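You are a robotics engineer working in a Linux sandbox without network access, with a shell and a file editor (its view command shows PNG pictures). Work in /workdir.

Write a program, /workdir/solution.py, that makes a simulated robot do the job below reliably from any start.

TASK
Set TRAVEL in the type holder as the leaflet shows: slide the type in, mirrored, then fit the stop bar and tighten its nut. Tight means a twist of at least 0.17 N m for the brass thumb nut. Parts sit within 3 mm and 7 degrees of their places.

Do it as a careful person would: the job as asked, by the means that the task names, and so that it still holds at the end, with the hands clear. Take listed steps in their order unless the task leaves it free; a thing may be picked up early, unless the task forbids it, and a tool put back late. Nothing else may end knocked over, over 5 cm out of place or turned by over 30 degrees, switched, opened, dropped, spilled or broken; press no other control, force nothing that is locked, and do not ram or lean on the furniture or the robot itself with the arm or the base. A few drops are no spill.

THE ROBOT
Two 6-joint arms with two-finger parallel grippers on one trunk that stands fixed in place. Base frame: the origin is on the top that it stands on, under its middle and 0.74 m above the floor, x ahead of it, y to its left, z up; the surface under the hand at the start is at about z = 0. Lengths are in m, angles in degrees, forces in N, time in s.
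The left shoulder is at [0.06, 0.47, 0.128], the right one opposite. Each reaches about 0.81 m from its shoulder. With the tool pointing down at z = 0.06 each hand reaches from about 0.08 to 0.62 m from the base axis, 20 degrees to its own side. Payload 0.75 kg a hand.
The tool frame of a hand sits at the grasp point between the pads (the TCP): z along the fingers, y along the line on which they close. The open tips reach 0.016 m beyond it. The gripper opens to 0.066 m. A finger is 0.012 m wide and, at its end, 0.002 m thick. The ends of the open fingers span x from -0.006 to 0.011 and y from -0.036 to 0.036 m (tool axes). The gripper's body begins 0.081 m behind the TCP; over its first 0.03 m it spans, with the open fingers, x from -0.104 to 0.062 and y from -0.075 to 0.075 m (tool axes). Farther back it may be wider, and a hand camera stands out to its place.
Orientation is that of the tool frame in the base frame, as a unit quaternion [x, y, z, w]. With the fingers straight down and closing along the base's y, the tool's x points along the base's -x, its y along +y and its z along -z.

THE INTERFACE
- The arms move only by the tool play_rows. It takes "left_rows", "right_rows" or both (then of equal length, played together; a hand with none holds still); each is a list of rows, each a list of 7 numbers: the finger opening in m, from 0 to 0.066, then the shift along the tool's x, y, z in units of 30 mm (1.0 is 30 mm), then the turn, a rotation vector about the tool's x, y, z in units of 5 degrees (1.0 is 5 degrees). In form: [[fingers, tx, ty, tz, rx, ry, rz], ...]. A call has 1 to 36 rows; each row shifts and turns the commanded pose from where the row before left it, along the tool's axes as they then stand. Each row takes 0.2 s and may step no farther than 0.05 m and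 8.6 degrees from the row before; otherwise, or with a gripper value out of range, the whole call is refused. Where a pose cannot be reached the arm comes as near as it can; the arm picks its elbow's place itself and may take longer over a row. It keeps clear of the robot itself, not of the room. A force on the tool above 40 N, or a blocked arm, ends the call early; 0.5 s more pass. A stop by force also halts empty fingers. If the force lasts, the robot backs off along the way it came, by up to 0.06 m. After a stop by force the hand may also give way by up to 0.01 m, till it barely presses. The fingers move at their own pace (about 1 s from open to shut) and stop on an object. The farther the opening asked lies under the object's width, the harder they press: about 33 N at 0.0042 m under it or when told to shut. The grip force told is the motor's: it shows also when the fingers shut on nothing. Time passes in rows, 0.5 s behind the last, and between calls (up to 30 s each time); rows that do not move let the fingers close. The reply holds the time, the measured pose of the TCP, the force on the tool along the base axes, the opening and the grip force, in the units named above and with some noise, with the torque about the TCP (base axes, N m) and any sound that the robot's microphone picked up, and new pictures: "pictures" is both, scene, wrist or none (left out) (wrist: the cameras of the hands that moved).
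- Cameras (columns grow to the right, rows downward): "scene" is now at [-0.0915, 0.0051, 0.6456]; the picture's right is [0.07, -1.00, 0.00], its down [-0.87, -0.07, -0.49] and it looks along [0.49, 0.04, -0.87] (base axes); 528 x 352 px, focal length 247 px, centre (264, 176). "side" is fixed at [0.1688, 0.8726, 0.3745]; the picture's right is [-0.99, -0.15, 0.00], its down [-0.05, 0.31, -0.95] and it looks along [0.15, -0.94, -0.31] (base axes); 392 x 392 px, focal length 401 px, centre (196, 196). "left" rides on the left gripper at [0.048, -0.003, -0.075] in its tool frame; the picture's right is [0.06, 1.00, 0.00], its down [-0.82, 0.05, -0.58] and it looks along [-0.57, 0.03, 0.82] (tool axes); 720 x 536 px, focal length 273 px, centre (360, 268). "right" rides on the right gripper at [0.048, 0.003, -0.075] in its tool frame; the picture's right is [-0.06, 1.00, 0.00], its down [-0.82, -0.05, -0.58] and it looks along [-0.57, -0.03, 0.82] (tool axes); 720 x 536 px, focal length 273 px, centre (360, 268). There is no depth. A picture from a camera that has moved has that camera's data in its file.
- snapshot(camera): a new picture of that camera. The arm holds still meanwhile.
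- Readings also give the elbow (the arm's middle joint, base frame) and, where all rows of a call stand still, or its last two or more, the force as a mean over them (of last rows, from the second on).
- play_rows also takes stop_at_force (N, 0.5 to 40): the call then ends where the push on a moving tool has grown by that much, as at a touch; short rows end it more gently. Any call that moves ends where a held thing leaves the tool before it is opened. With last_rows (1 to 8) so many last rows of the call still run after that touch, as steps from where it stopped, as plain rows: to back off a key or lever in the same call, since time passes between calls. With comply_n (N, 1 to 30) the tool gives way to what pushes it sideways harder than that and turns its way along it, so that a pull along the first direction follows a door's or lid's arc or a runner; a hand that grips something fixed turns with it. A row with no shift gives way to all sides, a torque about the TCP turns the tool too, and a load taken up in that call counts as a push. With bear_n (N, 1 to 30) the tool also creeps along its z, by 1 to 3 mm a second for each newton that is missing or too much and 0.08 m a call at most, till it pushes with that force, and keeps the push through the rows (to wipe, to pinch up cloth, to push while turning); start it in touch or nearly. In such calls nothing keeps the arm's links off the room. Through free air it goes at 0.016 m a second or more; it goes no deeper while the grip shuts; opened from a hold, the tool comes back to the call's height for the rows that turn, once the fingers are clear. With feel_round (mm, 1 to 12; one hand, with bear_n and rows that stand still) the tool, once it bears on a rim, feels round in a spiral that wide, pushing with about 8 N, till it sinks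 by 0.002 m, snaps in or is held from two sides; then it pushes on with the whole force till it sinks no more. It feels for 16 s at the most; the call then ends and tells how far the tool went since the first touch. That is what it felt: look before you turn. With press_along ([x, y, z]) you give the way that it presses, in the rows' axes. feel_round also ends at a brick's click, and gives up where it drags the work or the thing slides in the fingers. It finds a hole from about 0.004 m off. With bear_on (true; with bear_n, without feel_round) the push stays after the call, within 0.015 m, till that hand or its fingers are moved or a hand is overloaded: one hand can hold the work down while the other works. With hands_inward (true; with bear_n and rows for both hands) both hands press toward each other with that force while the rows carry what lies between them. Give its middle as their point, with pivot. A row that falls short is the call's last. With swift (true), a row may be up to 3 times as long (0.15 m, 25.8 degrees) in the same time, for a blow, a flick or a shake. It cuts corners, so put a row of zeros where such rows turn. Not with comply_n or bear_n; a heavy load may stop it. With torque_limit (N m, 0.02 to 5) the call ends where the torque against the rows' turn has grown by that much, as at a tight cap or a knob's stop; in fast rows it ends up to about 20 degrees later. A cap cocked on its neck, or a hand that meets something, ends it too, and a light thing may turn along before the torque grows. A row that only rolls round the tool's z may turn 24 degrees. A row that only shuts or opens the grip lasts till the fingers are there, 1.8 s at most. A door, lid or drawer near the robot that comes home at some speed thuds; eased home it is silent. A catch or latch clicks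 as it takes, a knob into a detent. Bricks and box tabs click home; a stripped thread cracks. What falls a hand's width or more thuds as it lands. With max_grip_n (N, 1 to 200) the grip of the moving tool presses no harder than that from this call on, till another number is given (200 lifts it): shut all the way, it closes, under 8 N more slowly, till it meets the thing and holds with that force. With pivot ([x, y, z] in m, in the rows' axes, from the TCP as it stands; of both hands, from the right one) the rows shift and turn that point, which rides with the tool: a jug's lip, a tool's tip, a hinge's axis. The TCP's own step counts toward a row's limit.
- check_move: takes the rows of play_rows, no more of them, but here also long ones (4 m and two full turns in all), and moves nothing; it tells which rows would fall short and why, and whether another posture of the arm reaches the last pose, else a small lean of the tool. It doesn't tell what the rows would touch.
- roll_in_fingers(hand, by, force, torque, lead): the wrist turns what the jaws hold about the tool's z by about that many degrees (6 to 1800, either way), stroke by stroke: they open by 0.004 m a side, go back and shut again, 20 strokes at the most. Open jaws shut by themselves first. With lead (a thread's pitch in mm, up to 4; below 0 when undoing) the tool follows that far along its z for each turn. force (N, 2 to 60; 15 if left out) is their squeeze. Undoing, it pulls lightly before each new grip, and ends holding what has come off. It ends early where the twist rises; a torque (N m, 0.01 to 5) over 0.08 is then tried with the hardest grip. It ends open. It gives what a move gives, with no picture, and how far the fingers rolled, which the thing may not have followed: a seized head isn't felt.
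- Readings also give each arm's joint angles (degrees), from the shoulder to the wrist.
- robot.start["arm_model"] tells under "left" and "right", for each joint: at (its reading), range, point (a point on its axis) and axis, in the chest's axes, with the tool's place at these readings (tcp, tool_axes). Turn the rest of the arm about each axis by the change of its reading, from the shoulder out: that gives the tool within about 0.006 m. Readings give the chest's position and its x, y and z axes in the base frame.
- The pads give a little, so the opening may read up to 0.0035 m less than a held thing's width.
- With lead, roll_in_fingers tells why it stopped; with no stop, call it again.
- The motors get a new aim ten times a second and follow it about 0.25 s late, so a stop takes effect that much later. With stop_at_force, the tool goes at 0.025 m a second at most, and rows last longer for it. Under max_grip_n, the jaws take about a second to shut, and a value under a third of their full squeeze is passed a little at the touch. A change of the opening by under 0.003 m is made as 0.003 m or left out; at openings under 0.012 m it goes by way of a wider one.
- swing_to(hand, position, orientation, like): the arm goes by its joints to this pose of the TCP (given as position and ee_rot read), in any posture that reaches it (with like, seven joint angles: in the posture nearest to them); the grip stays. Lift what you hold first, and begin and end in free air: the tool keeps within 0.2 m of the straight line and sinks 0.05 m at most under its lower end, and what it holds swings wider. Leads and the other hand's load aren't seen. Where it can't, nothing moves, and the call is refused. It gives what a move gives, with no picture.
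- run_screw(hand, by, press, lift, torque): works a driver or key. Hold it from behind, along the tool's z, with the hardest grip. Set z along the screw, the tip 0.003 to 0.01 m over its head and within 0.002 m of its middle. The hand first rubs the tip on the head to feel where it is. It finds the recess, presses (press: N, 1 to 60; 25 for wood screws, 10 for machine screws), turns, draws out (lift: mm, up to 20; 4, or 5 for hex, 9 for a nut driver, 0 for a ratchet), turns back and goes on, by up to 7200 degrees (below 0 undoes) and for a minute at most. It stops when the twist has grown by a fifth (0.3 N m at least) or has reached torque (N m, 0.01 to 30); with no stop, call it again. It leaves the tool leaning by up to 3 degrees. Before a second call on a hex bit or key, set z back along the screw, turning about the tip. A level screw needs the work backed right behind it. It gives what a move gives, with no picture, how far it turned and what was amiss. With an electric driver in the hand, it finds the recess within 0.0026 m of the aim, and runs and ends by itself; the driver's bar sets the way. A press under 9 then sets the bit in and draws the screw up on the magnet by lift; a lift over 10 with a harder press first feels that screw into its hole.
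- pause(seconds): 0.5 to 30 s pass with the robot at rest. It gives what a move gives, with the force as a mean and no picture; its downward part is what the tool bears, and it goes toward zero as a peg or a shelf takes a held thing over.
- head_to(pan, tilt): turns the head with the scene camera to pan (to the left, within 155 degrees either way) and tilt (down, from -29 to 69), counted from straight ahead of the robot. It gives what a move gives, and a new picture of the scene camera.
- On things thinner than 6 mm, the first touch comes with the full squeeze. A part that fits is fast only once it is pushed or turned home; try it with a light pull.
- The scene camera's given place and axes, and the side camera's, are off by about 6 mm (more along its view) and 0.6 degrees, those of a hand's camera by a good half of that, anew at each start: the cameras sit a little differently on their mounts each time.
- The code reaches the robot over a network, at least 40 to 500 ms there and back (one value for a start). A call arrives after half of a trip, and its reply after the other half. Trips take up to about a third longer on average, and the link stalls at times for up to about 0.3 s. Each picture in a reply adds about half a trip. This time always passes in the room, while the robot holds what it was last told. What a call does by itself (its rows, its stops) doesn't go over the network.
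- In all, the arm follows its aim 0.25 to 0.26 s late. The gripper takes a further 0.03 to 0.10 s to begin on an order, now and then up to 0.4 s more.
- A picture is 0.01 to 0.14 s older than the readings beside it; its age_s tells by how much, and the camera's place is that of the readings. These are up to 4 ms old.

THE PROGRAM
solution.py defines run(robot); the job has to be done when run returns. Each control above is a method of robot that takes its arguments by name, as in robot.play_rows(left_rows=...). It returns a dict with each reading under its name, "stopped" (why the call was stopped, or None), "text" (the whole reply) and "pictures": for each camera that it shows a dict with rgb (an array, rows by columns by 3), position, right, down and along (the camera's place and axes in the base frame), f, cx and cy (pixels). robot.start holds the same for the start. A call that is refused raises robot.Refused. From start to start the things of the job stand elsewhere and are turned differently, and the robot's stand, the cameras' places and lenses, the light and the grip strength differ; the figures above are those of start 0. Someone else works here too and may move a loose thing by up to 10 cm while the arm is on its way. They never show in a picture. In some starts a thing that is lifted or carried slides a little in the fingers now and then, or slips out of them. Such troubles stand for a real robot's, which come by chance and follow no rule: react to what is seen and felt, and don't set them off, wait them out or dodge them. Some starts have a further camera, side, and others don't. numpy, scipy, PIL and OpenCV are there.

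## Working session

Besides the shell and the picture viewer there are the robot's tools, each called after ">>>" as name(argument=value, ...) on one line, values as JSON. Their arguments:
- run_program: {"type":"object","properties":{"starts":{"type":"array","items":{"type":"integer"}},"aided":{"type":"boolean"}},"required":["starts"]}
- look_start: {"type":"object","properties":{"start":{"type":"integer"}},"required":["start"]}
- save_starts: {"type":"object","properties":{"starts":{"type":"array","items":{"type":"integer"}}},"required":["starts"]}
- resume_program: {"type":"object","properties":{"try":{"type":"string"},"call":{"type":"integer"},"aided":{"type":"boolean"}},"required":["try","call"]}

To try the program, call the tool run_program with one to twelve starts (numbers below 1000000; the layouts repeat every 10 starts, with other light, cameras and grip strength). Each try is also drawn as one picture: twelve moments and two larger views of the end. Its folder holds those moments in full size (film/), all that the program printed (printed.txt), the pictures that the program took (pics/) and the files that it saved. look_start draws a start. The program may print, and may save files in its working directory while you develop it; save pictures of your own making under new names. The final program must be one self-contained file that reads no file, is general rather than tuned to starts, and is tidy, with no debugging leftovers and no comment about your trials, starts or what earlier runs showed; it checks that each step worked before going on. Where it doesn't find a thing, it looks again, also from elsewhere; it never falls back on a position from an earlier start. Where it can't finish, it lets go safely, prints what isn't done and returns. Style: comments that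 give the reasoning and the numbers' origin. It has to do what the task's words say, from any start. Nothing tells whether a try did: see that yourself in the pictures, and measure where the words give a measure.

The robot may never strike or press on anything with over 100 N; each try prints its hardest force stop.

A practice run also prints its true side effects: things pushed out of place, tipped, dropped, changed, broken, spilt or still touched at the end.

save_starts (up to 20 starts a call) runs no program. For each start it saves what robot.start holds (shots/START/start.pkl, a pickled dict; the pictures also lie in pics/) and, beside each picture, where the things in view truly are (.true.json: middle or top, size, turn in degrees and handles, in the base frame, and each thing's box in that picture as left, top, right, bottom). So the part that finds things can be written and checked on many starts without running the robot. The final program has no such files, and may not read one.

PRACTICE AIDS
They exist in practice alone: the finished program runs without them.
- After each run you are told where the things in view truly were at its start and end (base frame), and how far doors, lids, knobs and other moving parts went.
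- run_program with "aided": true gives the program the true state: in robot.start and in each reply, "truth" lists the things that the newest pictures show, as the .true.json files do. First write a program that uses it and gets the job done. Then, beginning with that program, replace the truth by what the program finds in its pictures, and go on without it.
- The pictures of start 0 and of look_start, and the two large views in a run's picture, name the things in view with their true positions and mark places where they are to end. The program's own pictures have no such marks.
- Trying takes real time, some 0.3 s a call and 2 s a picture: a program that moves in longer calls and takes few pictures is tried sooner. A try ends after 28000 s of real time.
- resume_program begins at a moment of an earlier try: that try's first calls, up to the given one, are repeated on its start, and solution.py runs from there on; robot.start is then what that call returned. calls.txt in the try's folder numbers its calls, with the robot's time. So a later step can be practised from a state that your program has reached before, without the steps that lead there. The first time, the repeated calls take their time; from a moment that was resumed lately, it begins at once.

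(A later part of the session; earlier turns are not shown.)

```bash
cd /workdir; pip list 2>/dev/null; python3 -c "
import cv2, scipy, numpy; print(cv2.__version__, scipy.__version__, numpy.__version__)"; which gcc g++ cc; cat > summ.py <<'E'
import json,pickle,glob,sys
import numpy as np
for s in range(20):
    d=pickle.load(open(f'shots/{s}/start.pkl','rb'))
    print('---',s,d['left_position'],d['right_position'],d['head pan, tilt'],list(d['pictures']), d['pictures']['left']['f'],d['pictures']['scene']['f'], d['chest position'])
    t=json.load(open(f'shots/{s}/pics/000_scene.true.json'))
    if s<11:
      for th in t['things']:
        print('   ',th['name'],th['centre'],th['size'],th['yaw'])
E
python3 summ.py
```

```text
4.12.0 1.16.1 2.3.5
--- 0 [0.3027, 0.2897, 0.3259] [0.3947, -0.4698, 0.2027] [4.3, 60.8] ['scene', 'right', 'left', 'side'] 272.9 246.7 [0.0, -0.0001, 0.128]
    brass diamond ornament [0.302, 0.373, 0.014] [0.014, 0.024, 0.021] -85.0
    brass l letter [0.219, -0.066, 0.014] [0.015, 0.024, 0.021] -88.0
    brass e letter [0.306, 0.323, 0.014] [0.016, 0.024, 0.021] -85.0
    brass v letter [0.236, 0.368, 0.014] [0.019, 0.024, 0.021] -85.0
    brass a letter [0.163, -0.068, 0.014] [0.02, 0.024, 0.021] -88.0
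    brass r letter [0.372, 0.329, 0.014] [0.018, 0.024, 0.021] -85.0
    brass t letter [0.368, 0.379, 0.014] [0.017, 0.024, 0.021] -85.0
    brass diamond ornament [0.275, -0.064, 0.014] [0.014, 0.024, 0.021] -88.0
    blank type spacer [0.165, -0.118, 0.014] [0.012, 0.024, 0.019] -88.0
    black stop bar [0.338, -0.086, 0.009] [0.014, 0.054, 0.01] 2.0
    brass thumb nut [0.281, -0.113, 0.012] [0.025, 0.024, 0.015] -178.0
    terrazzo candle base [0.33, -0.495, 0.064] [0.23, 0.066, 0.128] -90.0
    candle holder leaflet [0.605, -0.495, 0.133] [0.42, 0.193, 0.265] -90.0
    teal drum bead [0.374, -0.315, 0.02] [0.03, 0.029, 0.024] -90.0
    purple drum bead [0.446, -0.315, 0.02] [0.03, 0.029, 0.024] -90.0
    wooden ball bead [0.302, -0.315, 0.023] [0.034, 0.032, 0.03] -90.0
--- 1 [0.2909, 0.3419, 0.2804] [0.3943, -0.4701, 0.2018] [23.3, 65.4] ['scene', 'right', 'left', 'side'] 272.9 243.7 [0.0, 0.0001, 0.128]
    brass diamond ornament [0.284, 0.465, 0.014] [0.014, 0.024, 0.021] -82.0
    brass l letter [0.293, -0.053, 0.014] [0.015, 0.024, 0.021] -83.0
    brass e letter [0.291, 0.415, 0.014] [0.016, 0.024, 0.021] -82.0
    brass v letter [0.219, 0.455, 0.014] [0.019, 0.024, 0.021] -82.0
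    brass a letter [0.238, -0.06, 0.014] [0.02, 0.024, 0.021] -83.0
    brass r letter [0.357, 0.424, 0.014] [0.018, 0.024, 0.021] -82.0
    brass t letter [0.35, 0.474, 0.014] [0.017, 0.024, 0.021] -82.0
    brass diamond ornament [0.349, -0.046, 0.014] [0.014, 0.024, 0.021] -83.0
    blank type spacer [0.244, -0.109, 0.014] [0.012, 0.024, 0.019] -83.0
    black stop bar [0.414, -0.063, 0.009] [0.014, 0.054, 0.01] 7.0
    brass thumb nut [0.359, -0.095, 0.012] [0.025, 0.024, 0.015] -173.0
    terrazzo candle base [0.33, -0.445, 0.064] [0.23, 0.066, 0.128] -90.0
    candle holder leaflet [0.605, -0.445, 0.133] [0.42, 0.193, 0.265] -90.0
    green saucer bead [0.446, -0.625, 0.016] [0.041, 0.039, 0.016] -90.0
    teal drum bead [0.374, -0.265, 0.02] [0.03, 0.029, 0.024] -90.0
    beeswax candle [0.374, -0.697, 0.051] [0.022, 0.022, 0.086] -90.0
--- 2 [0.3027, 0.3496, 0.2763] [0.3947, -0.4692, 0.2021] [18.2, 51.8] ['scene', 'right', 'left', 'side'] 272.9 256.3 [0.0, 0.0002, 0.1279]
    brass diamond ornament [0.274, 0.44, 0.014] [0.014, 0.024, 0.021] -97.0
    brass l letter [0.297, -0.011, 0.014] [0.015, 0.024, 0.021] -103.0
    brass e letter [0.269, 0.39, 0.014] [0.016, 0.024, 0.021] -97.0
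    brass v letter [0.209, 0.447, 0.014] [0.019, 0.024, 0.021] -97.0
    brass a letter [0.242, 0.002, 0.014] [0.02, 0.024, 0.021] -103.0
    brass r letter [0.334, 0.383, 0.014] [0.018, 0.024, 0.021] -97.0
    brass t letter [0.34, 0.432, 0.014] [0.017, 0.024, 0.021] -97.0
    brass diamond ornament [0.352, -0.023, 0.014] [0.014, 0.024, 0.021] -103.0
    blank type spacer [0.231, -0.047, 0.014] [0.012, 0.024, 0.019] -103.0
    black stop bar [0.406, -0.062, 0.009] [0.014, 0.054, 0.01] -13.0
    brass thumb nut [0.344, -0.073, 0.012] [0.025, 0.024, 0.015] 167.0
    terrazzo candle base [0.33, -0.445, 0.064] [0.23, 0.066, 0.128] -90.0
    candle holder leaflet [0.605, -0.445, 0.133] [0.42, 0.193, 0.265] -90.0
    green saucer bead [0.446, -0.625, 0.016] [0.041, 0.039, 0.016] -90.0
    teal drum bead [0.374, -0.265, 0.02] [0.03, 0.029, 0.024] -90.0
    beeswax candle [0.374, -0.697, 0.051] [0.022, 0.022, 0.086] -90.0
--- 3 [0.285, 0.307, 0.2988] [0.3949, -0.47, 0.2024] [16.6, 52.3] ['scene', 'right', 'left', 'side'] 272.9 203.4 [0.0, 0.0001, 0.1279]
    brass diamond ornament [0.315, 0.461, 0.014] [0.014, 0.024, 0.021] -107.0
    brass l letter [0.233, 0.008, 0.014] [0.015, 0.024, 0.021] -91.0
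    brass e letter [0.3, 0.413, 0.014] [0.016, 0.024, 0.021] -107.0
    brass v letter [0.252, 0.48, 0.014] [0.019, 0.024, 0.021] -107.0
    brass a letter [0.177, 0.009, 0.014] [0.02, 0.024, 0.021] -91.0
    brass r letter [0.364, 0.393, 0.014] [0.018, 0.024, 0.021] -107.0
    brass t letter [0.378, 0.441, 0.014] [0.017, 0.024, 0.021] -107.0
    brass diamond ornament [0.289, 0.007, 0.014] [0.014, 0.024, 0.021] -91.0
    blank type spacer [0.176, -0.041, 0.014] [0.012, 0.024, 0.019] -91.0
    black stop bar [0.351, -0.019, 0.009] [0.014, 0.054, 0.01] -1.0
    brass thumb nut [0.292, -0.043, 0.012] [0.025, 0.024, 0.015] 179.0
    terrazzo candle base [0.33, -0.445, 0.064] [0.23, 0.066, 0.128] -90.0
    candle holder leaflet [0.605, -0.445, 0.133] [0.42, 0.193, 0.265] -90.0
    green saucer bead [0.446, -0.625, 0.016] [0.041, 0.039, 0.016] -90.0
    teal drum bead [0.374, -0.265, 0.02] [0.03, 0.029, 0.024] -90.0
    beeswax candle [0.374, -0.697, 0.051] [0.022, 0.022, 0.086] -90.0
--- 4 [0.3389, 0.2948, 0.2805] [0.3491, -0.0355, 0.2102] [28.1, 54.1] ['scene', 'right', 'left', 'side'] 272.9 264.0 [-0.0001, 0.0, 0.1281]
    brass diamond ornament [0.321, 0.386, 0.014] [0.014, 0.024, 0.021] -84.0
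    brass l letter [0.301, -0.08, 0.014] [0.015, 0.024, 0.021] -88.0
    brass e letter [0.327, 0.336, 0.014] [0.016, 0.024, 0.021] -84.0
    brass v letter [0.256, 0.379, 0.014] [0.019, 0.024, 0.021] -84.0
    brass a letter [0.245, -0.082, 0.014] [0.02, 0.024, 0.021] -88.0
    brass r letter [0.392, 0.343, 0.014] [0.018, 0.024, 0.021] -84.0
    brass t letter [0.387, 0.393, 0.014] [0.017, 0.024, 0.021] -84.0
    brass diamond ornament [0.357, -0.078, 0.014] [0.014, 0.024, 0.021] -88.0
    blank type spacer [0.247, -0.132, 0.014] [0.012, 0.024, 0.019] -88.0
    black stop bar [0.42, -0.101, 0.009] [0.014, 0.054, 0.01] 2.0
    brass thumb nut [0.363, -0.128, 0.012] [0.025, 0.024, 0.015] -178.0
    blue type tray [0.331, -0.104, 0.004] [0.116, 0.236, 0.008] -88.0
    brass p letter [0.303, -0.13, 0.014] [0.016, 0.024, 0.021] -88.0
    steel type holder [0.33, 0.132, 0.02] [0.242, 0.054, 0.04] -90.0
    brass k letter [0.261, 0.33, 0.014] [0.021, 0.024, 0.021] -84.0
    wooden ball bead [0.374, -0.243, 0.023] [0.034, 0.032, 0.03] -90.0
--- 5 [0.3415, 0.4274, 0.313] [0.2871, 0.0033, 0.2095] [26.6, 58.3] ['scene', 'right', 'left', 'side'] 272.9 261.8 [-0.0, 0.0, 0.1281]
    brass diamond ornament [0.305, 0.394, 0.014] [0.014, 0.024, 0.021] -108.0
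    brass l letter [0.218, -0.062, 0.014] [0.015, 0.024, 0.021] -87.0
    brass e letter [0.289, 0.346, 0.014] [0.016, 0.024, 0.021] -108.0
    brass v letter [0.242, 0.414, 0.014] [0.019, 0.024, 0.021] -108.0
    brass a letter [0.162, -0.065, 0.014] [0.02, 0.024, 0.021] -87.0
    brass r letter [0.352, 0.326, 0.014] [0.018, 0.024, 0.021] -108.0
    brass t letter [0.368, 0.373, 0.014] [0.017, 0.024, 0.021] -108.0
    brass diamond ornament [0.274, -0.06, 0.014] [0.014, 0.024, 0.021] -87.0
    blank type spacer [0.164, -0.115, 0.014] [0.012, 0.024, 0.019] -87.0
    black stop bar [0.337, -0.082, 0.009] [0.014, 0.054, 0.01] 3.0
    brass thumb nut [0.28, -0.11, 0.012] [0.025, 0.024, 0.015] -177.0
    blue type tray [0.248, -0.086, 0.004] [0.116, 0.236, 0.008] -87.0
    brass p letter [0.22, -0.112, 0.014] [0.016, 0.024, 0.021] -87.0
    steel type holder [0.33, 0.132, 0.02] [0.242, 0.054, 0.04] -90.0
    teal drum bead [0.302, -0.243, 0.02] [0.03, 0.029, 0.024] -90.0
    green type tray [0.315, 0.364, 0.004] [0.116, 0.236, 0.008] -108.0
--- 6 [0.3609, 0.4278, 0.2903] [0.3947, -0.4701, 0.2019] [6.6, 55.3] ['scene', 'right', 'left', 'side'] 272.9 270.3 [-0.0002, -0.0, 0.1281]
    brass diamond ornament [0.284, 0.42, 0.014] [0.014, 0.024, 0.021] -80.0
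    brass l letter [0.211, -0.037, 0.014] [0.015, 0.024, 0.021] -71.0
    brass e letter [0.293, 0.37, 0.014] [0.016, 0.024, 0.021] -80.0
    brass v letter [0.219, 0.408, 0.014] [0.019, 0.024, 0.021] -80.0
    brass a letter [0.159, -0.056, 0.014] [0.02, 0.024, 0.021] -71.0
    brass r letter [0.358, 0.382, 0.014] [0.018, 0.024, 0.021] -80.0
    brass t letter [0.349, 0.431, 0.014] [0.017, 0.024, 0.021] -80.0
    brass diamond ornament [0.264, -0.019, 0.014] [0.014, 0.024, 0.021] -71.0
    blank type spacer [0.175, -0.103, 0.014] [0.012, 0.024, 0.019] -71.0
    black stop bar [0.331, -0.022, 0.009] [0.014, 0.054, 0.01] 19.0
    brass thumb nut [0.285, -0.065, 0.012] [0.025, 0.024, 0.015] -161.0
    terrazzo candle base [0.33, -0.445, 0.064] [0.23, 0.066, 0.128] -90.0
    candle holder leaflet [0.605, -0.445, 0.133] [0.42, 0.193, 0.265] -90.0
    green saucer bead [0.446, -0.625, 0.016] [0.041, 0.039, 0.016] -90.0
    teal drum bead [0.374, -0.265, 0.02] [0.03, 0.029, 0.024] -90.0
    beeswax candle [0.374, -0.697, 0.051] [0.022, 0.022, 0.086] -90.0
--- 7 [0.3272, 0.4106, 0.3439] [0.395, -0.4699, 0.2024] [3.9, 55.2] ['scene', 'right', 'left', 'side'] 272.9 232.7 [-0.0002, 0.0001, 0.1279]
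    brass diamond ornament [0.261, 0.401, 0.014] [0.014, 0.024, 0.021] -103.0
    brass l letter [0.264, -0.064, 0.014] [0.015, 0.024, 0.021] -86.0
    brass e letter [0.25, 0.352, 0.014] [0.016, 0.024, 0.021] -103.0
    brass v letter [0.197, 0.416, 0.014] [0.019, 0.024, 0.021] -103.0
    brass a letter [0.208, -0.067, 0.014] [0.02, 0.024, 0.021] -86.0
    brass r letter [0.314, 0.338, 0.014] [0.018, 0.024, 0.021] -103.0
    brass t letter [0.325, 0.386, 0.014] [0.017, 0.024, 0.021] -103.0
    brass diamond ornament [0.32, -0.06, 0.014] [0.014, 0.024, 0.021] -86.0
    blank type spacer [0.211, -0.117, 0.014] [0.012, 0.024, 0.019] -86.0
    black stop bar [0.383, -0.081, 0.009] [0.014, 0.054, 0.01] 4.0
    brass thumb nut [0.327, -0.11, 0.012] [0.025, 0.024, 0.015] -176.0
    terrazzo candle base [0.33, -0.495, 0.064] [0.23, 0.066, 0.128] -90.0
    candle holder leaflet [0.605, -0.495, 0.133] [0.42, 0.193, 0.265] -90.0
    teal drum bead [0.374, -0.315, 0.02] [0.03, 0.029, 0.024] -90.0
    purple drum bead [0.446, -0.315, 0.02] [0.03, 0.029, 0.024] -90.0
    wooden ball bead [0.302, -0.315, 0.023] [0.034, 0.032, 0.03] -90.0
--- 8 [0.2984, 0.4461, 0.244] [0.2882, 0.0037, 0.2138] [40.9, 62.7] ['scene', 'right', 'left', 'side'] 272.9 197.8 [0.0, -0.0, 0.1279]
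    brass diamond ornament [0.286, 0.458, 0.014] [0.014, 0.024, 0.021] -84.0
    brass l letter [0.228, -0.024, 0.014] [0.015, 0.024, 0.021] -86.0
    brass e letter [0.291, 0.408, 0.014] [0.016, 0.024, 0.021] -84.0
    brass v letter [0.22, 0.451, 0.014] [0.019, 0.024, 0.021] -84.0
    brass a letter [0.172, -0.028, 0.014] [0.02, 0.024, 0.021] -86.0
    brass r letter [0.357, 0.415, 0.014] [0.018, 0.024, 0.021] -84.0
    brass t letter [0.351, 0.465, 0.014] [0.017, 0.024, 0.021] -84.0
    brass diamond ornament [0.284, -0.021, 0.014] [0.014, 0.024, 0.021] -86.0
    blank type spacer [0.175, -0.078, 0.014] [0.012, 0.024, 0.019] -86.0
    black stop bar [0.347, -0.041, 0.009] [0.014, 0.054, 0.01] 4.0
    brass thumb nut [0.291, -0.07, 0.012] [0.025, 0.024, 0.015] -176.0
    blue type tray [0.258, -0.047, 0.004] [0.116, 0.236, 0.008] -86.0
    brass p letter [0.231, -0.074, 0.014] [0.016, 0.024, 0.021] -86.0
    green type tray [0.307, 0.435, 0.004] [0.116, 0.236, 0.008] -84.0
    brass k letter [0.225, 0.401, 0.014] [0.021, 0.024, 0.021] -84.0
    teal drum bead [0.302, -0.193, 0.02] [0.03, 0.029, 0.024] -90.0
--- 9 [0.3336, 0.4502, 0.3257] [0.2873, 0.0055, 0.2101] [12.4, 58.6] ['scene', 'right', 'left', 'side'] 272.9 240.0 [0.0, -0.0002, 0.1278]
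    brass diamond ornament [0.296, 0.447, 0.014] [0.014, 0.024, 0.021] -107.0
    brass l letter [0.289, -0.034, 0.014] [0.015, 0.024, 0.021] -83.0
    brass e letter [0.281, 0.399, 0.014] [0.016, 0.024, 0.021] -107.0
    brass v letter [0.233, 0.467, 0.014] [0.019, 0.024, 0.021] -107.0
    brass a letter [0.233, -0.041, 0.014] [0.02, 0.024, 0.021] -83.0
    brass r letter [0.344, 0.38, 0.014] [0.018, 0.024, 0.021] -107.0
    brass t letter [0.359, 0.427, 0.014] [0.017, 0.024, 0.021] -107.0
    brass diamond ornament [0.344, -0.027, 0.014] [0.014, 0.024, 0.021] -83.0
    blank type spacer [0.24, -0.09, 0.014] [0.012, 0.024, 0.019] -83.0
    black stop bar [0.409, -0.044, 0.009] [0.014, 0.054, 0.01] 7.0
    brass thumb nut [0.355, -0.076, 0.012] [0.025, 0.024, 0.015] -173.0
    brass p letter [0.295, -0.083, 0.014] [0.016, 0.024, 0.021] -83.0
    blue type tray [0.321, -0.055, 0.004] [0.116, 0.236, 0.008] -83.0
    teal drum bead [0.302, -0.193, 0.02] [0.03, 0.029, 0.024] -90.0
    steel type holder [0.33, 0.182, 0.02] [0.242, 0.054, 0.04] -90.0
    pink saucer bead [0.23, -0.193, 0.016] [0.041, 0.039, 0.016] -90.0
--- 10 [0.3443, 0.3462, 0.2705] [0.2866, -0.0133, 0.2109] [30.5, 56.4] ['scene', 'right', 'left', 'side'] 272.9 220.2 [0.0, 0.0, 0.1278]
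    brass diamond ornament [0.302, 0.373, 0.014] [0.014, 0.024, 0.021] -85.0
    brass l letter [0.219, -0.066, 0.014] [0.015, 0.024, 0.021] -88.0
    brass e letter [0.306, 0.323, 0.014] [0.016, 0.024, 0.021] -85.0
    brass v letter [0.236, 0.368, 0.014] [0.019, 0.024, 0.021] -85.0
    brass a letter [0.163, -0.068, 0.014] [0.02, 0.024, 0.021] -88.0
    brass r letter [0.372, 0.329, 0.014] [0.018, 0.024, 0.021] -85.0
    brass t letter [0.368, 0.378, 0.014] [0.017, 0.024, 0.021] -85.0
    brass diamond ornament [0.275, -0.064, 0.014] [0.014, 0.024, 0.021] -88.0
    blank type spacer [0.165, -0.118, 0.014] [0.012, 0.024, 0.019] -88.0
    black stop bar [0.338, -0.086, 0.009] [0.014, 0.054, 0.01] 2.0
    brass thumb nut [0.281, -0.113, 0.012] [0.025, 0.024, 0.015] -178.0
    blue type tray [0.249, -0.09, 0.004] [0.116, 0.236, 0.008] -88.0
    brass p letter [0.221, -0.116, 0.014] [0.016, 0.024, 0.021] -88.0
    steel type holder [0.33, 0.132, 0.02] [0.242, 0.054, 0.04] -90.0
    green type tray [0.323, 0.35, 0.004] [0.116, 0.236, 0.008] -85.0
    brass k letter [0.24, 0.318, 0.014] [0.021, 0.024, 0.021] -85.0
--- 11 [0.293, 0.4277, 0.3062] [0.2879, 0.01, 0.2121] [27.0, 53.7] ['scene', 'right', 'left', 'side'] 272.9 256.4 [0.0001, -0.0, 0.1282]
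--- 12 [0.2708, 0.3667, 0.3031] [0.3945, -0.469, 0.202] [7.8, 61.9] ['scene', 'right', 'left', 'side'] 272.9 248.6 [-0.0, 0.0, 0.128]
--- 13 [0.2955, 0.4331, 0.3359] [0.288, 0.0034, 0.2101] [22.1, 60.5] ['scene', 'right', 'left', 'side'] 272.9 261.1 [0.0001, -0.0, 0.1278]
--- 14 [0.402, 0.4303, 0.2622] [0.3499, -0.0266, 0.21] [4.8, 54.1] ['scene', 'right', 'left', 'side'] 272.9 241.6 [0.0, -0.0001, 0.128]
--- 15 [0.343, 0.4684, 0.2591] [0.3947, -0.4695, 0.2017] [7.9, 66.8] ['scene', 'right', 'left', 'side'] 272.9 197.3 [0.0001, -0.0, 0.128]
--- 16 [0.3625, 0.4415, 0.2989] [0.3948, -0.4701, 0.202] [18.6, 58.8] ['scene', 'right', 'left', 'side'] 272.9 226.1 [-0.0001, -0.0001, 0.128]
--- 17 [0.2822, 0.392, 0.2702] [0.3949, -0.4702, 0.2025] [31.3, 57.2] ['scene', 'right', 'left', 'side'] 272.9 252.0 [0.0001, 0.0, 0.1281]
--- 18 [0.2767, 0.4273, 0.3432] [0.2884, 0.0105, 0.2051] [13.4, 55.6] ['scene', 'right', 'left', 'side'] 272.9 273.8 [0.0001, -0.0, 0.1279]
--- 19 [0.312, 0.4852, 0.2374] [0.395, -0.4695, 0.2021] [10.8, 53.9] ['scene', 'right', 'left', 'side'] 272.9 260.1 [0.0001, -0.0001, 0.128]which: no gcc in (/usr/local/sbin:/usr/local/bin:/usr/sbin:/usr/bin:/sbin:/bin)
which: no g++ in (/usr/local/sbin:/usr/local/bin:/usr/sbin:/usr/bin:/sbin:/bin)
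which: no cc in (/usr/local/sbin:/usr/local/bin:/usr/sbin:/usr/bin:/sbin:/bin)
```

```bash
cd /workdir; mkdir -p v; python3 -c "
from PIL import Image
W=Image.new('RGB',(528*3,352*4))
for s in range(12):
    W.paste(Image.open(f'shots/{s}/pics/000_scene.png'),((s%3)*528,(s//3)*352))
W.save('v/scenes.png')
"
```

```text
(no output)
```

View /workdir/v/scenes.png

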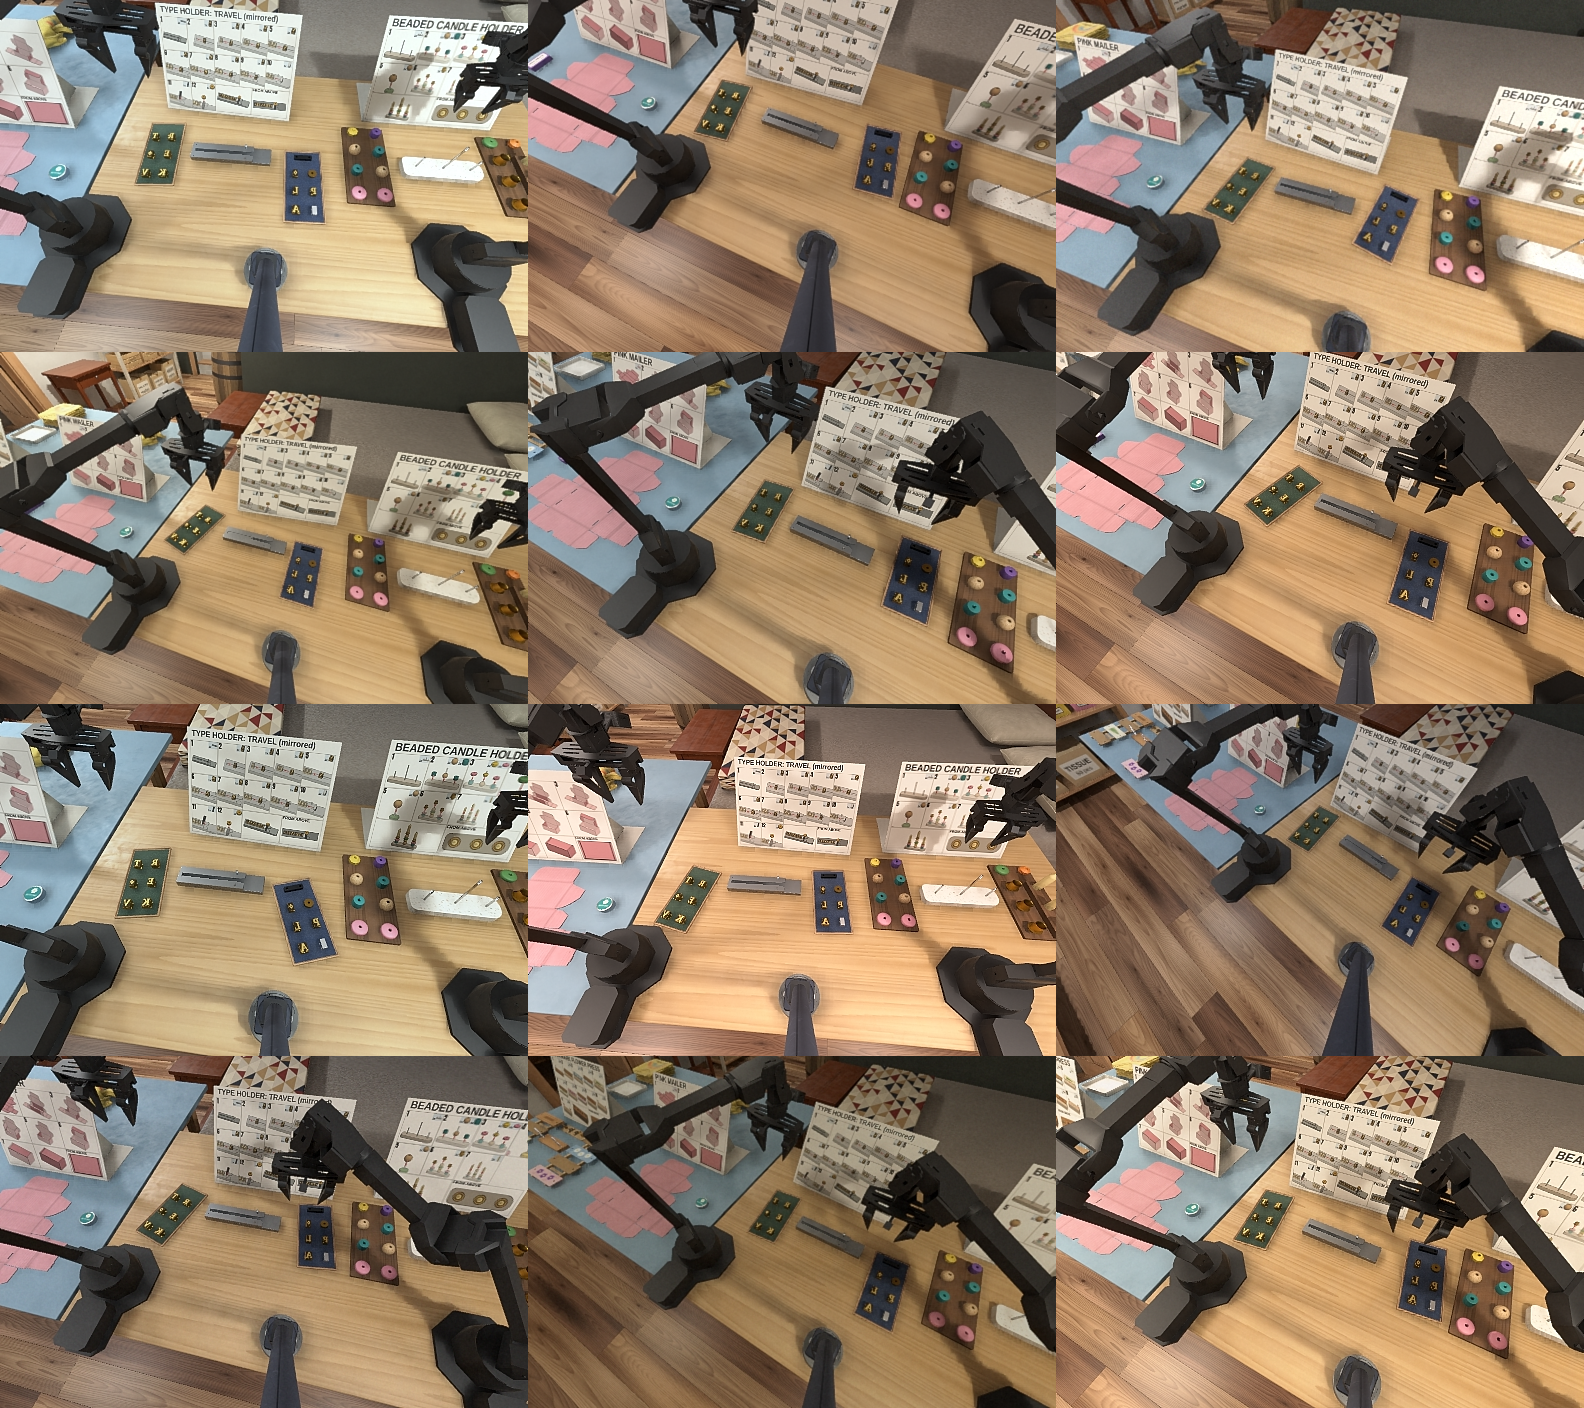

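>>> look_start(start=4)

```text
time: 0.0
left_position: [0.3389, 0.2948, 0.2805]
left_ee_rot: [0.002, 1.0, 0.005, -0.009]
left_contact_force: [0.1, -0.6, -0.1]
left_wrist_torque: [-0.03, -0.01, 0.0]
left_width: 0.066
left_grip_force: 0.0
left_joint angles: [32.1, -4.2, 0.0, 84.9, 0.0, 100.5, 31.9]
left_elbow: [0.0921, 0.4499, 0.432]
right_position: [0.3491, -0.0355, 0.2102]
right_ee_rot: [-0.004, 1.0, -0.01, -0.006]
right_contact_force: [0.2, -0.2, -0.5]
right_wrist_torque: [0.01, -0.01, 0.01]
right_width: 0.066
right_grip_force: 0.1
right_joint angles: [56.4, 41.0, 0.0, 30.6, 0.0, 109.7, 55.9]
right_elbow: [0.1938, -0.2689, 0.3152]
chest position: [-0.0001, 0.0, 0.1281]
chest axes: [[1.0, -0.0004, 0.0], [0.0004, 1.0, 0.0], [0.0, 0.0, 1.0]]
head pan, tilt: [28.1, 54.1]
pictures: runs/002_start4/pics/000_scene.png, runs/002_start4/pics/000_right.png, runs/002_start4/pics/000_left.png, runs/002_start4/pics/000_side.png
```

View /workdir/runs/002_start4/pics/000_scene.png

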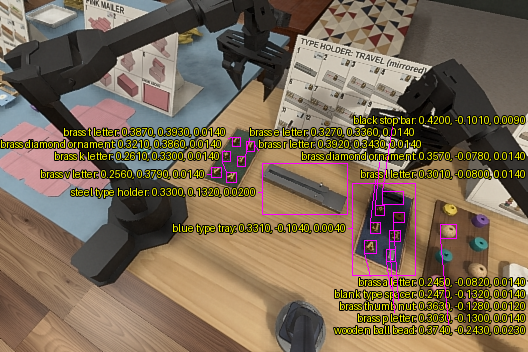

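View /workdir/runs/002_start4/pics/000_right.png

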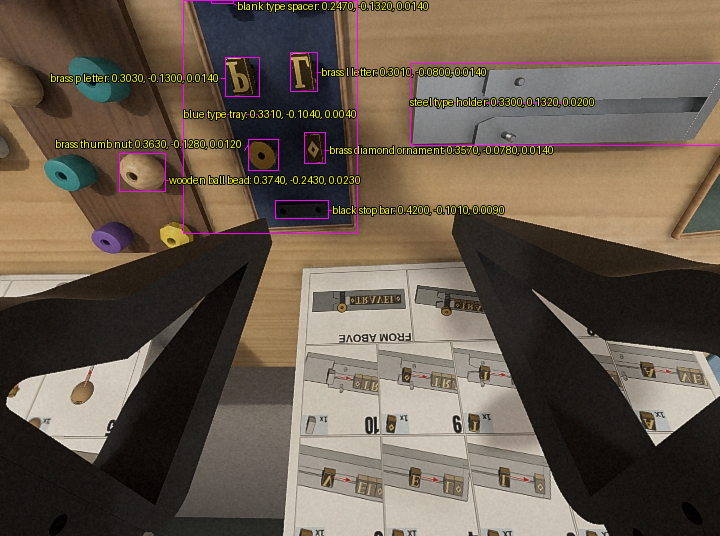

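View /workdir/shots/4/pics/000_left.png

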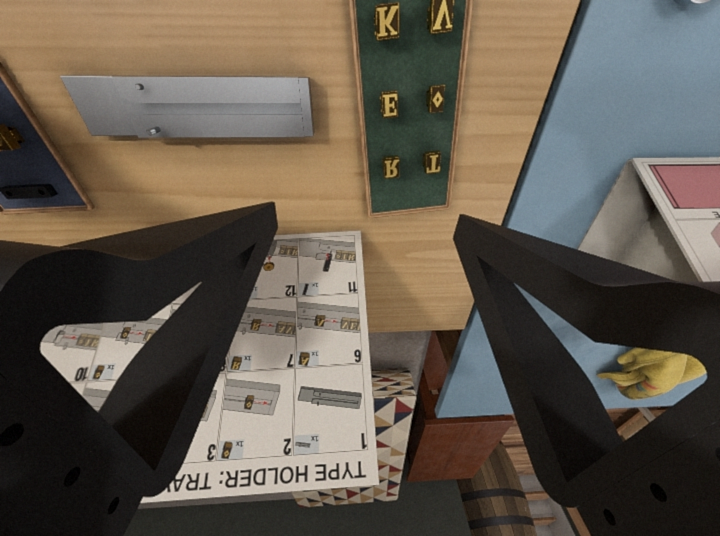

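```bash
cd /workdir; cat > solution.py <<'E'
import numpy as np, pickle
from scipy.spatial.transform import Rotation as Rot
DOWN=np.array([[-1,0,0],[0,1,0],[0,0,-1.]])
def ori(yaw=0,pitch=0,roll=0):
    return (Rot.from_euler('z',yaw,degrees=True)*Rot.from_euler('y',-pitch,degrees=True)*Rot.from_euler('x',roll,degrees=True)).as_matrix()@DOWN
class Arm:
    def __init__(s,robot,side):
        s.r=robot;s.side=side;s.last=robot.start
        s.p=np.array(robot.start[side+'_position']);s.R=Rot.from_quat(robot.start[side+'_ee_rot']).as_matrix();s.w=0.066
    def go(s,p,R,w=None,still=2,**kw):
        p=np.array(p,float)
        if w is not None:s.w=w
        rv=Rot.from_matrix(s.R.T@R).as_rotvec()
        n=int(max(1,np.ceil(np.linalg.norm(p-s.p)/0.03),np.ceil(np.degrees(np.linalg.norm(rv))/7)))
        rows=[];Rc=s.R
        for i in range(n):
            rows.append([s.w,*(Rc.T@(p-s.p)/n/0.03),*(np.degrees(rv)/n/5)])
            Rc=Rc@Rot.from_rotvec(rv/n).as_matrix()
        rows+=[[s.w,0,0,0,0,0,0]]*still
        rows=[[float(x) for x in r] for r in rows]
        o=s.r.play_rows(**{s.side+'_rows':rows},**kw)
        s.p=p;s.R=R;s.last=o
        Rm=Rot.from_quat(o[s.side+'_ee_rot']).as_matrix()
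        print(s.side,'cmd',p,'err mm',np.round((np.array(o[s.side+'_position'])-p)*1000,1),'rot',np.round(Rot.from_matrix(Rm@R.T).as_rotvec(degrees=True),1),o['stopped'],o[s.side+'_contact_force'],o[s.side+'_joint angles'])
        return o
def run(robot):
    L=Arm(robot,'left');R=Arm(robot,'right')
    o=L.go([0.33,0.28,0.25],ori(0,25),pictures='wrist')
    print(o['text'])
    for y in (0.27,0.18,0.09,0.0):
        L.go([0.44,y,0.18],ori(0,25),pictures='wrist')
    for y in (0.0,0.09,0.18,0.27):
        L.go([0.42,y,0.11],ori(0,25),pictures='wrist')
    L.go([0.35,0.13,0.12],ori(0,0),pictures='wrist')
    L.go([0.35,0.07,0.07],ori(0,0),pictures='wrist')
    L.go([0.35,0.20,0.07],ori(0,0),pictures='wrist')
    L.go([0.33,0.06,0.08],ori(90,0),pictures='wrist')
    L.go([0.33,0.06,0.08],ori(0,0),pictures='none')
    L.go([0.33,0.06,0.08],ori(-90,0),pictures='wrist')
    L.go([0.33,0.35,0.08],ori(-90,0),pictures='wrist')
    L.go([0.33,0.35,0.06],ori(0,0),pictures='wrist')
    L.go([0.33,0.35,0.2],ori(0,0),pictures='none')
    R.go([0.33,-0.09,0.2],ori(0,0),pictures='wrist')
    R.go([0.33,-0.09,0.06],ori(0,0),pictures='wrist')
    R.go([0.33,-0.09,0.06],ori(90,0),pictures='wrist')
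    R.go([0.33,0.03,0.07],ori(90,0),pictures='wrist')
    R.go([0.33,0.0,0.06],ori(90,30),pictures='wrist')
E
```

```text
(no output)
```

>>> run_program(starts=[0], aided=true)

```text
start 0: the program ran to its end; ended at 59 s after 23 calls; force stops 0; side effects: none; picture: runs/003_start0/film.png
truly, at the start (base frame, m): brass diamond ornament middle [0.302, 0.373, 0.014], turned -85.0 degrees; brass l letter middle [0.219, -0.066, 0.014], turned -88.0 degrees; brass e letter middle [0.306, 0.323, 0.014], turned -85.0 degrees; brass v letter middle [0.236, 0.368, 0.014], turned -85.0 degrees; brass a letter middle [0.163, -0.068, 0.014], turned -88.0 degrees; brass r letter middle [0.372, 0.329, 0.014], turned -85.0 degrees; brass t letter middle [0.368, 0.379, 0.014], turned -85.0 degrees; brass diamond ornament middle [0.275, -0.064, 0.014], turned -88.0 degrees; blank type spacer middle [0.165, -0.118, 0.014], turned -88.0 degrees; black stop bar middle [0.338, -0.086, 0.009], turned 2.0 degrees; brass thumb nut middle [0.281, -0.113, 0.012], turned -178.0 degrees; terrazzo candle base middle [0.33, -0.495, 0.064], turned -90.0 degrees; candle holder leaflet middle [0.605, -0.495, 0.133], turned -90.0 degrees; teal drum bead middle [0.374, -0.315, 0.02], turned -90.0 degrees; purple drum bead middle [0.446, -0.315, 0.02], turned -90.0 degrees; wooden ball bead middle [0.302, -0.315, 0.023], turned -90.0 degrees
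truly, at the end (base frame, m): brass diamond ornament middle [0.302, 0.373, 0.014], turned -85.0 degrees; brass l letter middle [0.219, -0.066, 0.014], turned -88.0 degrees; brass e letter middle [0.306, 0.323, 0.014], turned -85.0 degrees; brass v letter middle [0.236, 0.368, 0.014], turned -85.0 degrees; brass a letter middle [0.163, -0.068, 0.014], turned -88.0 degrees; brass r letter middle [0.372, 0.329, 0.014], turned -85.0 degrees; brass t letter middle [0.368, 0.379, 0.014], turned -85.0 degrees; brass diamond ornament middle [0.275, -0.064, 0.014], turned -88.0 degrees; blank type spacer middle [0.165, -0.118, 0.014], turned -88.0 degrees; black stop bar middle [0.338, -0.086, 0.009], turned 2.0 degrees; brass thumb nut middle [0.281, -0.113, 0.012], turned -178.0 degrees; blue type tray middle [0.249, -0.089, 0.004], turned -88.0 degrees; steel type holder middle [0.33, 0.132, 0.02], turned -90.0 degrees; brass p letter middle [0.221, -0.116, 0.014], turned -88.0 degrees; green type tray middle [0.323, 0.35, 0.004], turned -85.0 degrees; brass k letter middle [0.24, 0.318, 0.014], turned -85.0 degrees
, -1.9] [57.6, 50.7, 0.0, 22.3, -20.9, 93.4, 54.0]
left cmd [0.42 0.   0.11] err mm [  2.8   2.  -15.3] rot [1.4 0.8 0.1] None [4.1, -6.2, 0.3] [59.3, 43.8, 0.0, 51.2, -22.1, 74.4, 63.1]
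left cmd [0.42 0.09 0.11] err mm [ -0.4  -1.2 -10.7] rot [0.8 0.8 0.3] None [3.8, -3.7, 0.0] [54.2, 26.5, 0.0, 80.7, -23.0, 60.8, 63.4]
left cmd [0.42 0.18 0.11] err mm [ 0.5 -3.8 -6.5] rot [0.4 0.5 0.2] None [2.2, -4.1, -0.9] [46.7, 14.0, 0.0, 99.5, -22.9, 51.9, 58.7]
left cmd [0.42 0.27 0.11] err mm [ 0.7 -1.8 -3.8] rot [0.1 0.5 0.1] None [2.5, -1.8, 0.7] [36.0, 3.2, 0.0, 113.7, -20.4, 44.8, 48.4]
left cmd [0.35 0.13 0.12] err mm [0.3 3.8 0.1] rot [ 0.7 -0.1  0.1] None [-2.5, 3.5, -0.7] [49.4, 19.2, 0.0, 84.7, -0.5, 76.6, 49.6]
left cmd [0.35 0.07 0.07] err mm [ 1.   3.8 -1.9] rot [1.  0.  0.1] None [-2.1, 4.8, 0.3] [53.9, 31.3, 0.0, 75.2, -0.6, 74.3, 54.1]
left cmd [0.35 0.2  0.07] err mm [ 0.9 -1.6 -6.9] rot [0.6 0.3 0.1] None [2.4, -3.1, -1.4] [43.1, 14.9, 0.0, 102.8, -0.2, 62.9, 43.2]
left cmd [0.33 0.06 0.08] err mm [ 1.8  2.7 -1.9] rot [0.7 0.1 0.2] None [-2.3, 5.1, -0.6] [56.4, 30.2, 0.0, 75.2, -0.3, 75.2, 146.5]
left cmd [0.33 0.06 0.08] err mm [ 2.1  2.7 -1.8] rot [ 0.7 -0.1  0.7] None [-0.1, 0.8, -0.4] [56.4, 30.2, 0.0, 75.1, -0.4, 75.2, 57.2]
left cmd [0.33 0.06 0.08] err mm [ 2.6  1.8 -1.5] rot [ 0.5 -0.2  0.4] None [-0.5, 1.5, 0.0] [56.4, 30.3, 0.0, 75.0, -0.5, 75.1, -33.1]
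left cmd [0.33 0.35 0.08] err mm [ 0.1 -3.1  1. ] rot [-0.2  0.1 -0. ] None [2.8, -2.0, -0.6] [24.4, -4.2, 0.0, 124.3, 0.2, 59.8, -65.8]
left cmd [0.33 0.35 0.06] err mm [ 1.5 -2.5  4.6] rot [-0.5 -0.3 -0.3] None [-0.6, -0.2, 1.1] [24.1, -2.6, 0.0, 126.1, 0.3, 55.9, 23.5]
left cmd [0.33 0.35 0.2 ] err mm [-1.4 -1.1 -5.3] rot [ 0.2  1.1 -0.1] None [0.4, 0.5, -2.9] [24.1, -11.0, 0.0, 108.6, 0.3, 83.6, 23.9]
right cmd [ 0.33 -0.09  0.2 ] err mm [-1.1 -3.1 -4. ] rot [-1.  -0.5  0.1] None [-3.6, -3.6, -0.9] [54.9, 21.4, 0.0, 66.6, -0.9, 92.5, 54.7]
right cmd [ 0.33 -0.09  0.06] err mm [1.7 1.5 1.4] rot [-0.5 -0.9  0.3] None [0.6, 0.3, 0.7] [55.0, 26.7, 0.0, 84.4, -1.0, 68.8, 55.0]
right cmd [ 0.33 -0.09  0.06] err mm [ 0.6 -1.1 -2. ] rot [-0.9 -0.6 -0.1] None [-1.3, -0.1, 0.2] [54.9, 26.8, 0.0, 85.0, -1.1, 68.6, -34.7]
right cmd [0.33 0.03 0.07] err mm [ 4.6 -6.  -6.7] rot [-1.3 -0.5  0.2] None [-3.6, -6.3, -0.7] [61.3, 50.3, 0.0, 41.8, -1.1, 88.9, -28.8]
right cmd [0.33 0.   0.06] err mm [  1.2  -3.  -16. ] rot [-2.1  0.   0.3] None [2.7, 4.0, -0.8] [54.0, 28.9, 0.0, 89.1, 24.6, 41.6, -52.0]
```

```bash
cd /workdir; ls runs/003_start0 runs/003_start0/pics runs/003_start0/film; head -40 runs/003_start0/printed.txt; cat runs/003_start0/calls.txt | cut -c1-200 | head -10
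```

```text
runs/003_start0:
calls.txt
film
film.png
pics
printed.txt
solution.py

runs/003_start0/film:
00_0s.png
01_6s.png
02_12s.png
03_17s.png
04_24s.png
05_31s.png
06_31s.png
07_38s.png
08_45s.png
09_51s.png
10_57s.png
11_59s.png

runs/003_start0/pics:
000_left.json
000_left.png
000_right.json
000_right.png
000_scene.json
000_scene.png
000_side.json
000_side.png
001_left.json
001_left.png
002_left.json
002_left.png
003_left.json
003_left.png
005_left.json
005_left.png
006_left.json
006_left.png
007_left.json
007_left.png
009_left.json
009_left.png
010_left.json
010_left.png
011_left.json
011_left.png
013_left.json
013_left.png
014_left.json
014_left.png
015_left.json
015_left.png
017_left.json
017_left.png
020_left.json
020_left.png
021_left.json
021_left.png
023_left.json
023_left.png
026_right.json
026_right.png
027_right.json
027_right.png
029_right.json
029_right.png
030_right.json
030_right.png
032_right.json
032_right.png
left cmd [0.33 0.28 0.25] err mm [ 1.9 -0.3 -0.7] rot [-0.   0.3  0.2] None [1.8, -2.7, 0.9] [45.3, -17.2, 0.0, 107.5, -18.1, 72.8, 48.3]
time: 1.9
left_position: [0.3319, 0.2797, 0.2493]
left_ee_rot: [-0.002, 0.977, 0.0, 0.214]
left_contact_force: [1.8, -2.7, 0.9]
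left_mean force: [2.01, -1.54, 1.18]
left_wrist_torque: [0.03, 0.07, 0.0]
left_width: 0.066
left_grip_force: 0.1
left_joint angles: [45.3, -17.2, 0.0, 107.5, -18.1, 72.8, 48.3]
left_elbow: [0.0379, 0.4931, 0.4319]
right_position: [0.3945, -0.4697, 0.2028]
right_ee_rot: [-0.003, 1.0, 0.0, -0.01]
right_contact_force: [-0.1, 0.3, -0.8]
right_mean force: [-1.1, 0.21, -0.22]
right_wrist_torque: [-0.02, -0.03, 0.0]
right_width: 0.066
right_grip_force: 0.1
right_joint angles: [0.1, -3.7, 0.0, 99.2, 0.0, 85.6, -0.4]
right_elbow: [0.1, -0.4701, 0.431]
left joints allow a turn about the tool's z of: [220.0, -120.0]
chest position: [0.0, -0.0001, 0.128]
chest axes: [[1.0, 0.0, 0.0], [0.0, 1.0, 0.0], [0.0, 0.0, 1.0]]
head pan, tilt: [4.3, 60.8]
left cmd [0.44 0.27 0.18] err mm [-3.3  0.5 -1.9] rot [0.  0.6 0. ] None [-2.7, 2.0, -1.6] [34.2, 0.7, 0.0, 102.3, -16.0, 57.5, 40.5]
left cmd [0.44 0.18 0.18] err mm [ 0.   3.1 -1. ] rot [0.3 0.5 0.1] None [-3.2, 2.9, -1.1] [44.0, 11.4, 0.0, 88.1, -18.9, 63.9, 49.9]
left cmd [0.44 0.09 0.18] err mm [-1.1  3.3 -3. ] rot [0.3 0.4 0.1] None [-2.2, 4.4, -1.1] [51.9, 24.9, 0.0, 68.2, -20.3, 72.5, 55.5]
left cmd [0.44 0.   0.18] err mm [ 1.7  1.7 -1.6] rot [0.4 0.3 0.3] None [-3.1, 5.1, -1.9] [57.6, 50.7, 0.0, 22.3, -20.9, 93.4, 54.0]
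left cmd [0.42 0.   0.11] err mm [  2.8   2.  -15.3] rot [1.4 0.8 0.1] None [4.1, -6.2, 0.3] [59.3, 43.8, 0.0, 51.2, -22.1, 74.4, 63.1]
left cmd [0.42 0.09 0.11] err mm [ -0.4  -1.2 -10.7] rot [0.8 0.8 0.3] None [3.8, -3.7, 0.0] [54.2, 26.5, 0.0, 80.7, -23.0, 60.8, 63.4]
left cmd [0.42 0.18 0.11] err mm [ 0.5 -3.8 -6.5] rot [0.4 0.5 0.2] None [2.2, -4.1, -0.9] [46.7, 14.0, 0.0, 99.5, -22.9, 51.9, 58.7]
left cmd [0.42 0.27 0.11] err mm [ 0.7 -1.8 -3.8] rot [0.1 0.5 0.1] None [2.5, -1.8, 0.7] [36.0, 3.2, 0.0, 113.7, -20.4, 44.8, 48.4]
left cmd [0.35 0.13 0.12] err mm [0.3 3.8 0.1] rot [ 0.7 -0.1  0.1] None [-2.5, 3.5, -0.7] [49.4, 19.2, 0.0, 84.7, -0.5, 76.6, 49.6]
left cmd [0.35 0.07 0.07] err mm [ 1.   3.8 -1.9] rot [1.  0.  0.1] None [-2.1, 4.8, 0.3] [53.9, 31.3, 0.0, 75.2, -0.6, 74.3, 54.1]
left cmd [0.35 0.2  0.07] err mm [ 0.9 -1.6 -6.9] rot [0.6 0.3 0.1] None [2.4, -3.1, -1.4] [43.1, 14.9, 0.0, 102.8, -0.2, 62.9, 43.2]
left cmd [0.33 0.06 0.08] err mm [ 1.8  2.7 -1.9] rot [0.7 0.1 0.2] None [-2.3, 5.1, -0.6] [56.4, 30.2, 0.0, 75.2, -0.3, 75.2, 146.5]
left cmd [0.33 0.06 0.08] err mm [ 2.1  2.7 -1.8] rot [ 0.7 -0.1  0.7] None [-0.1, 0.8, -0.4] [56.4, 30.2, 0.0, 75.1, -0.4, 75.2, 57.2]
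left cmd [0.33 0.06 0.08] err mm [ 2.6  1.8 -1.5] rot [ 0.5 -0.2  0.4] None [-0.5, 1.5, 0.0] [56.4, 30.3, 0.0, 75.0, -0.5, 75.1, -33.1]
left cmd [0.33 0.35 0.08] err mm [ 0.1 -3.1  1. ] rot [-0.2  0.1 -0. ] None [2.8, -2.0, -0.6] [24.4, -4.2, 0.0, 124.3, 0.2, 59.8, -65.8]
left cmd [0.33 0.35 0.06] err mm [ 1.5 -2.5  4.6] rot [-0.5 -0.3 -0.3] None [-0.6, -0.2, 1.1] [24.1, -2.6, 0.0, 126.1, 0.3, 55.9, 23.5]
1 1.9 s play_rows
2 4.1 s play_rows
3 6.1 s play_rows
4 7.9 s play_rows
5 9.7 s play_rows
6 11.6 s play_rows
7 13.4 s play_rows
8 15.2 s play_rows
9 17.2 s play_rows
10 19.6 s play_rows
```

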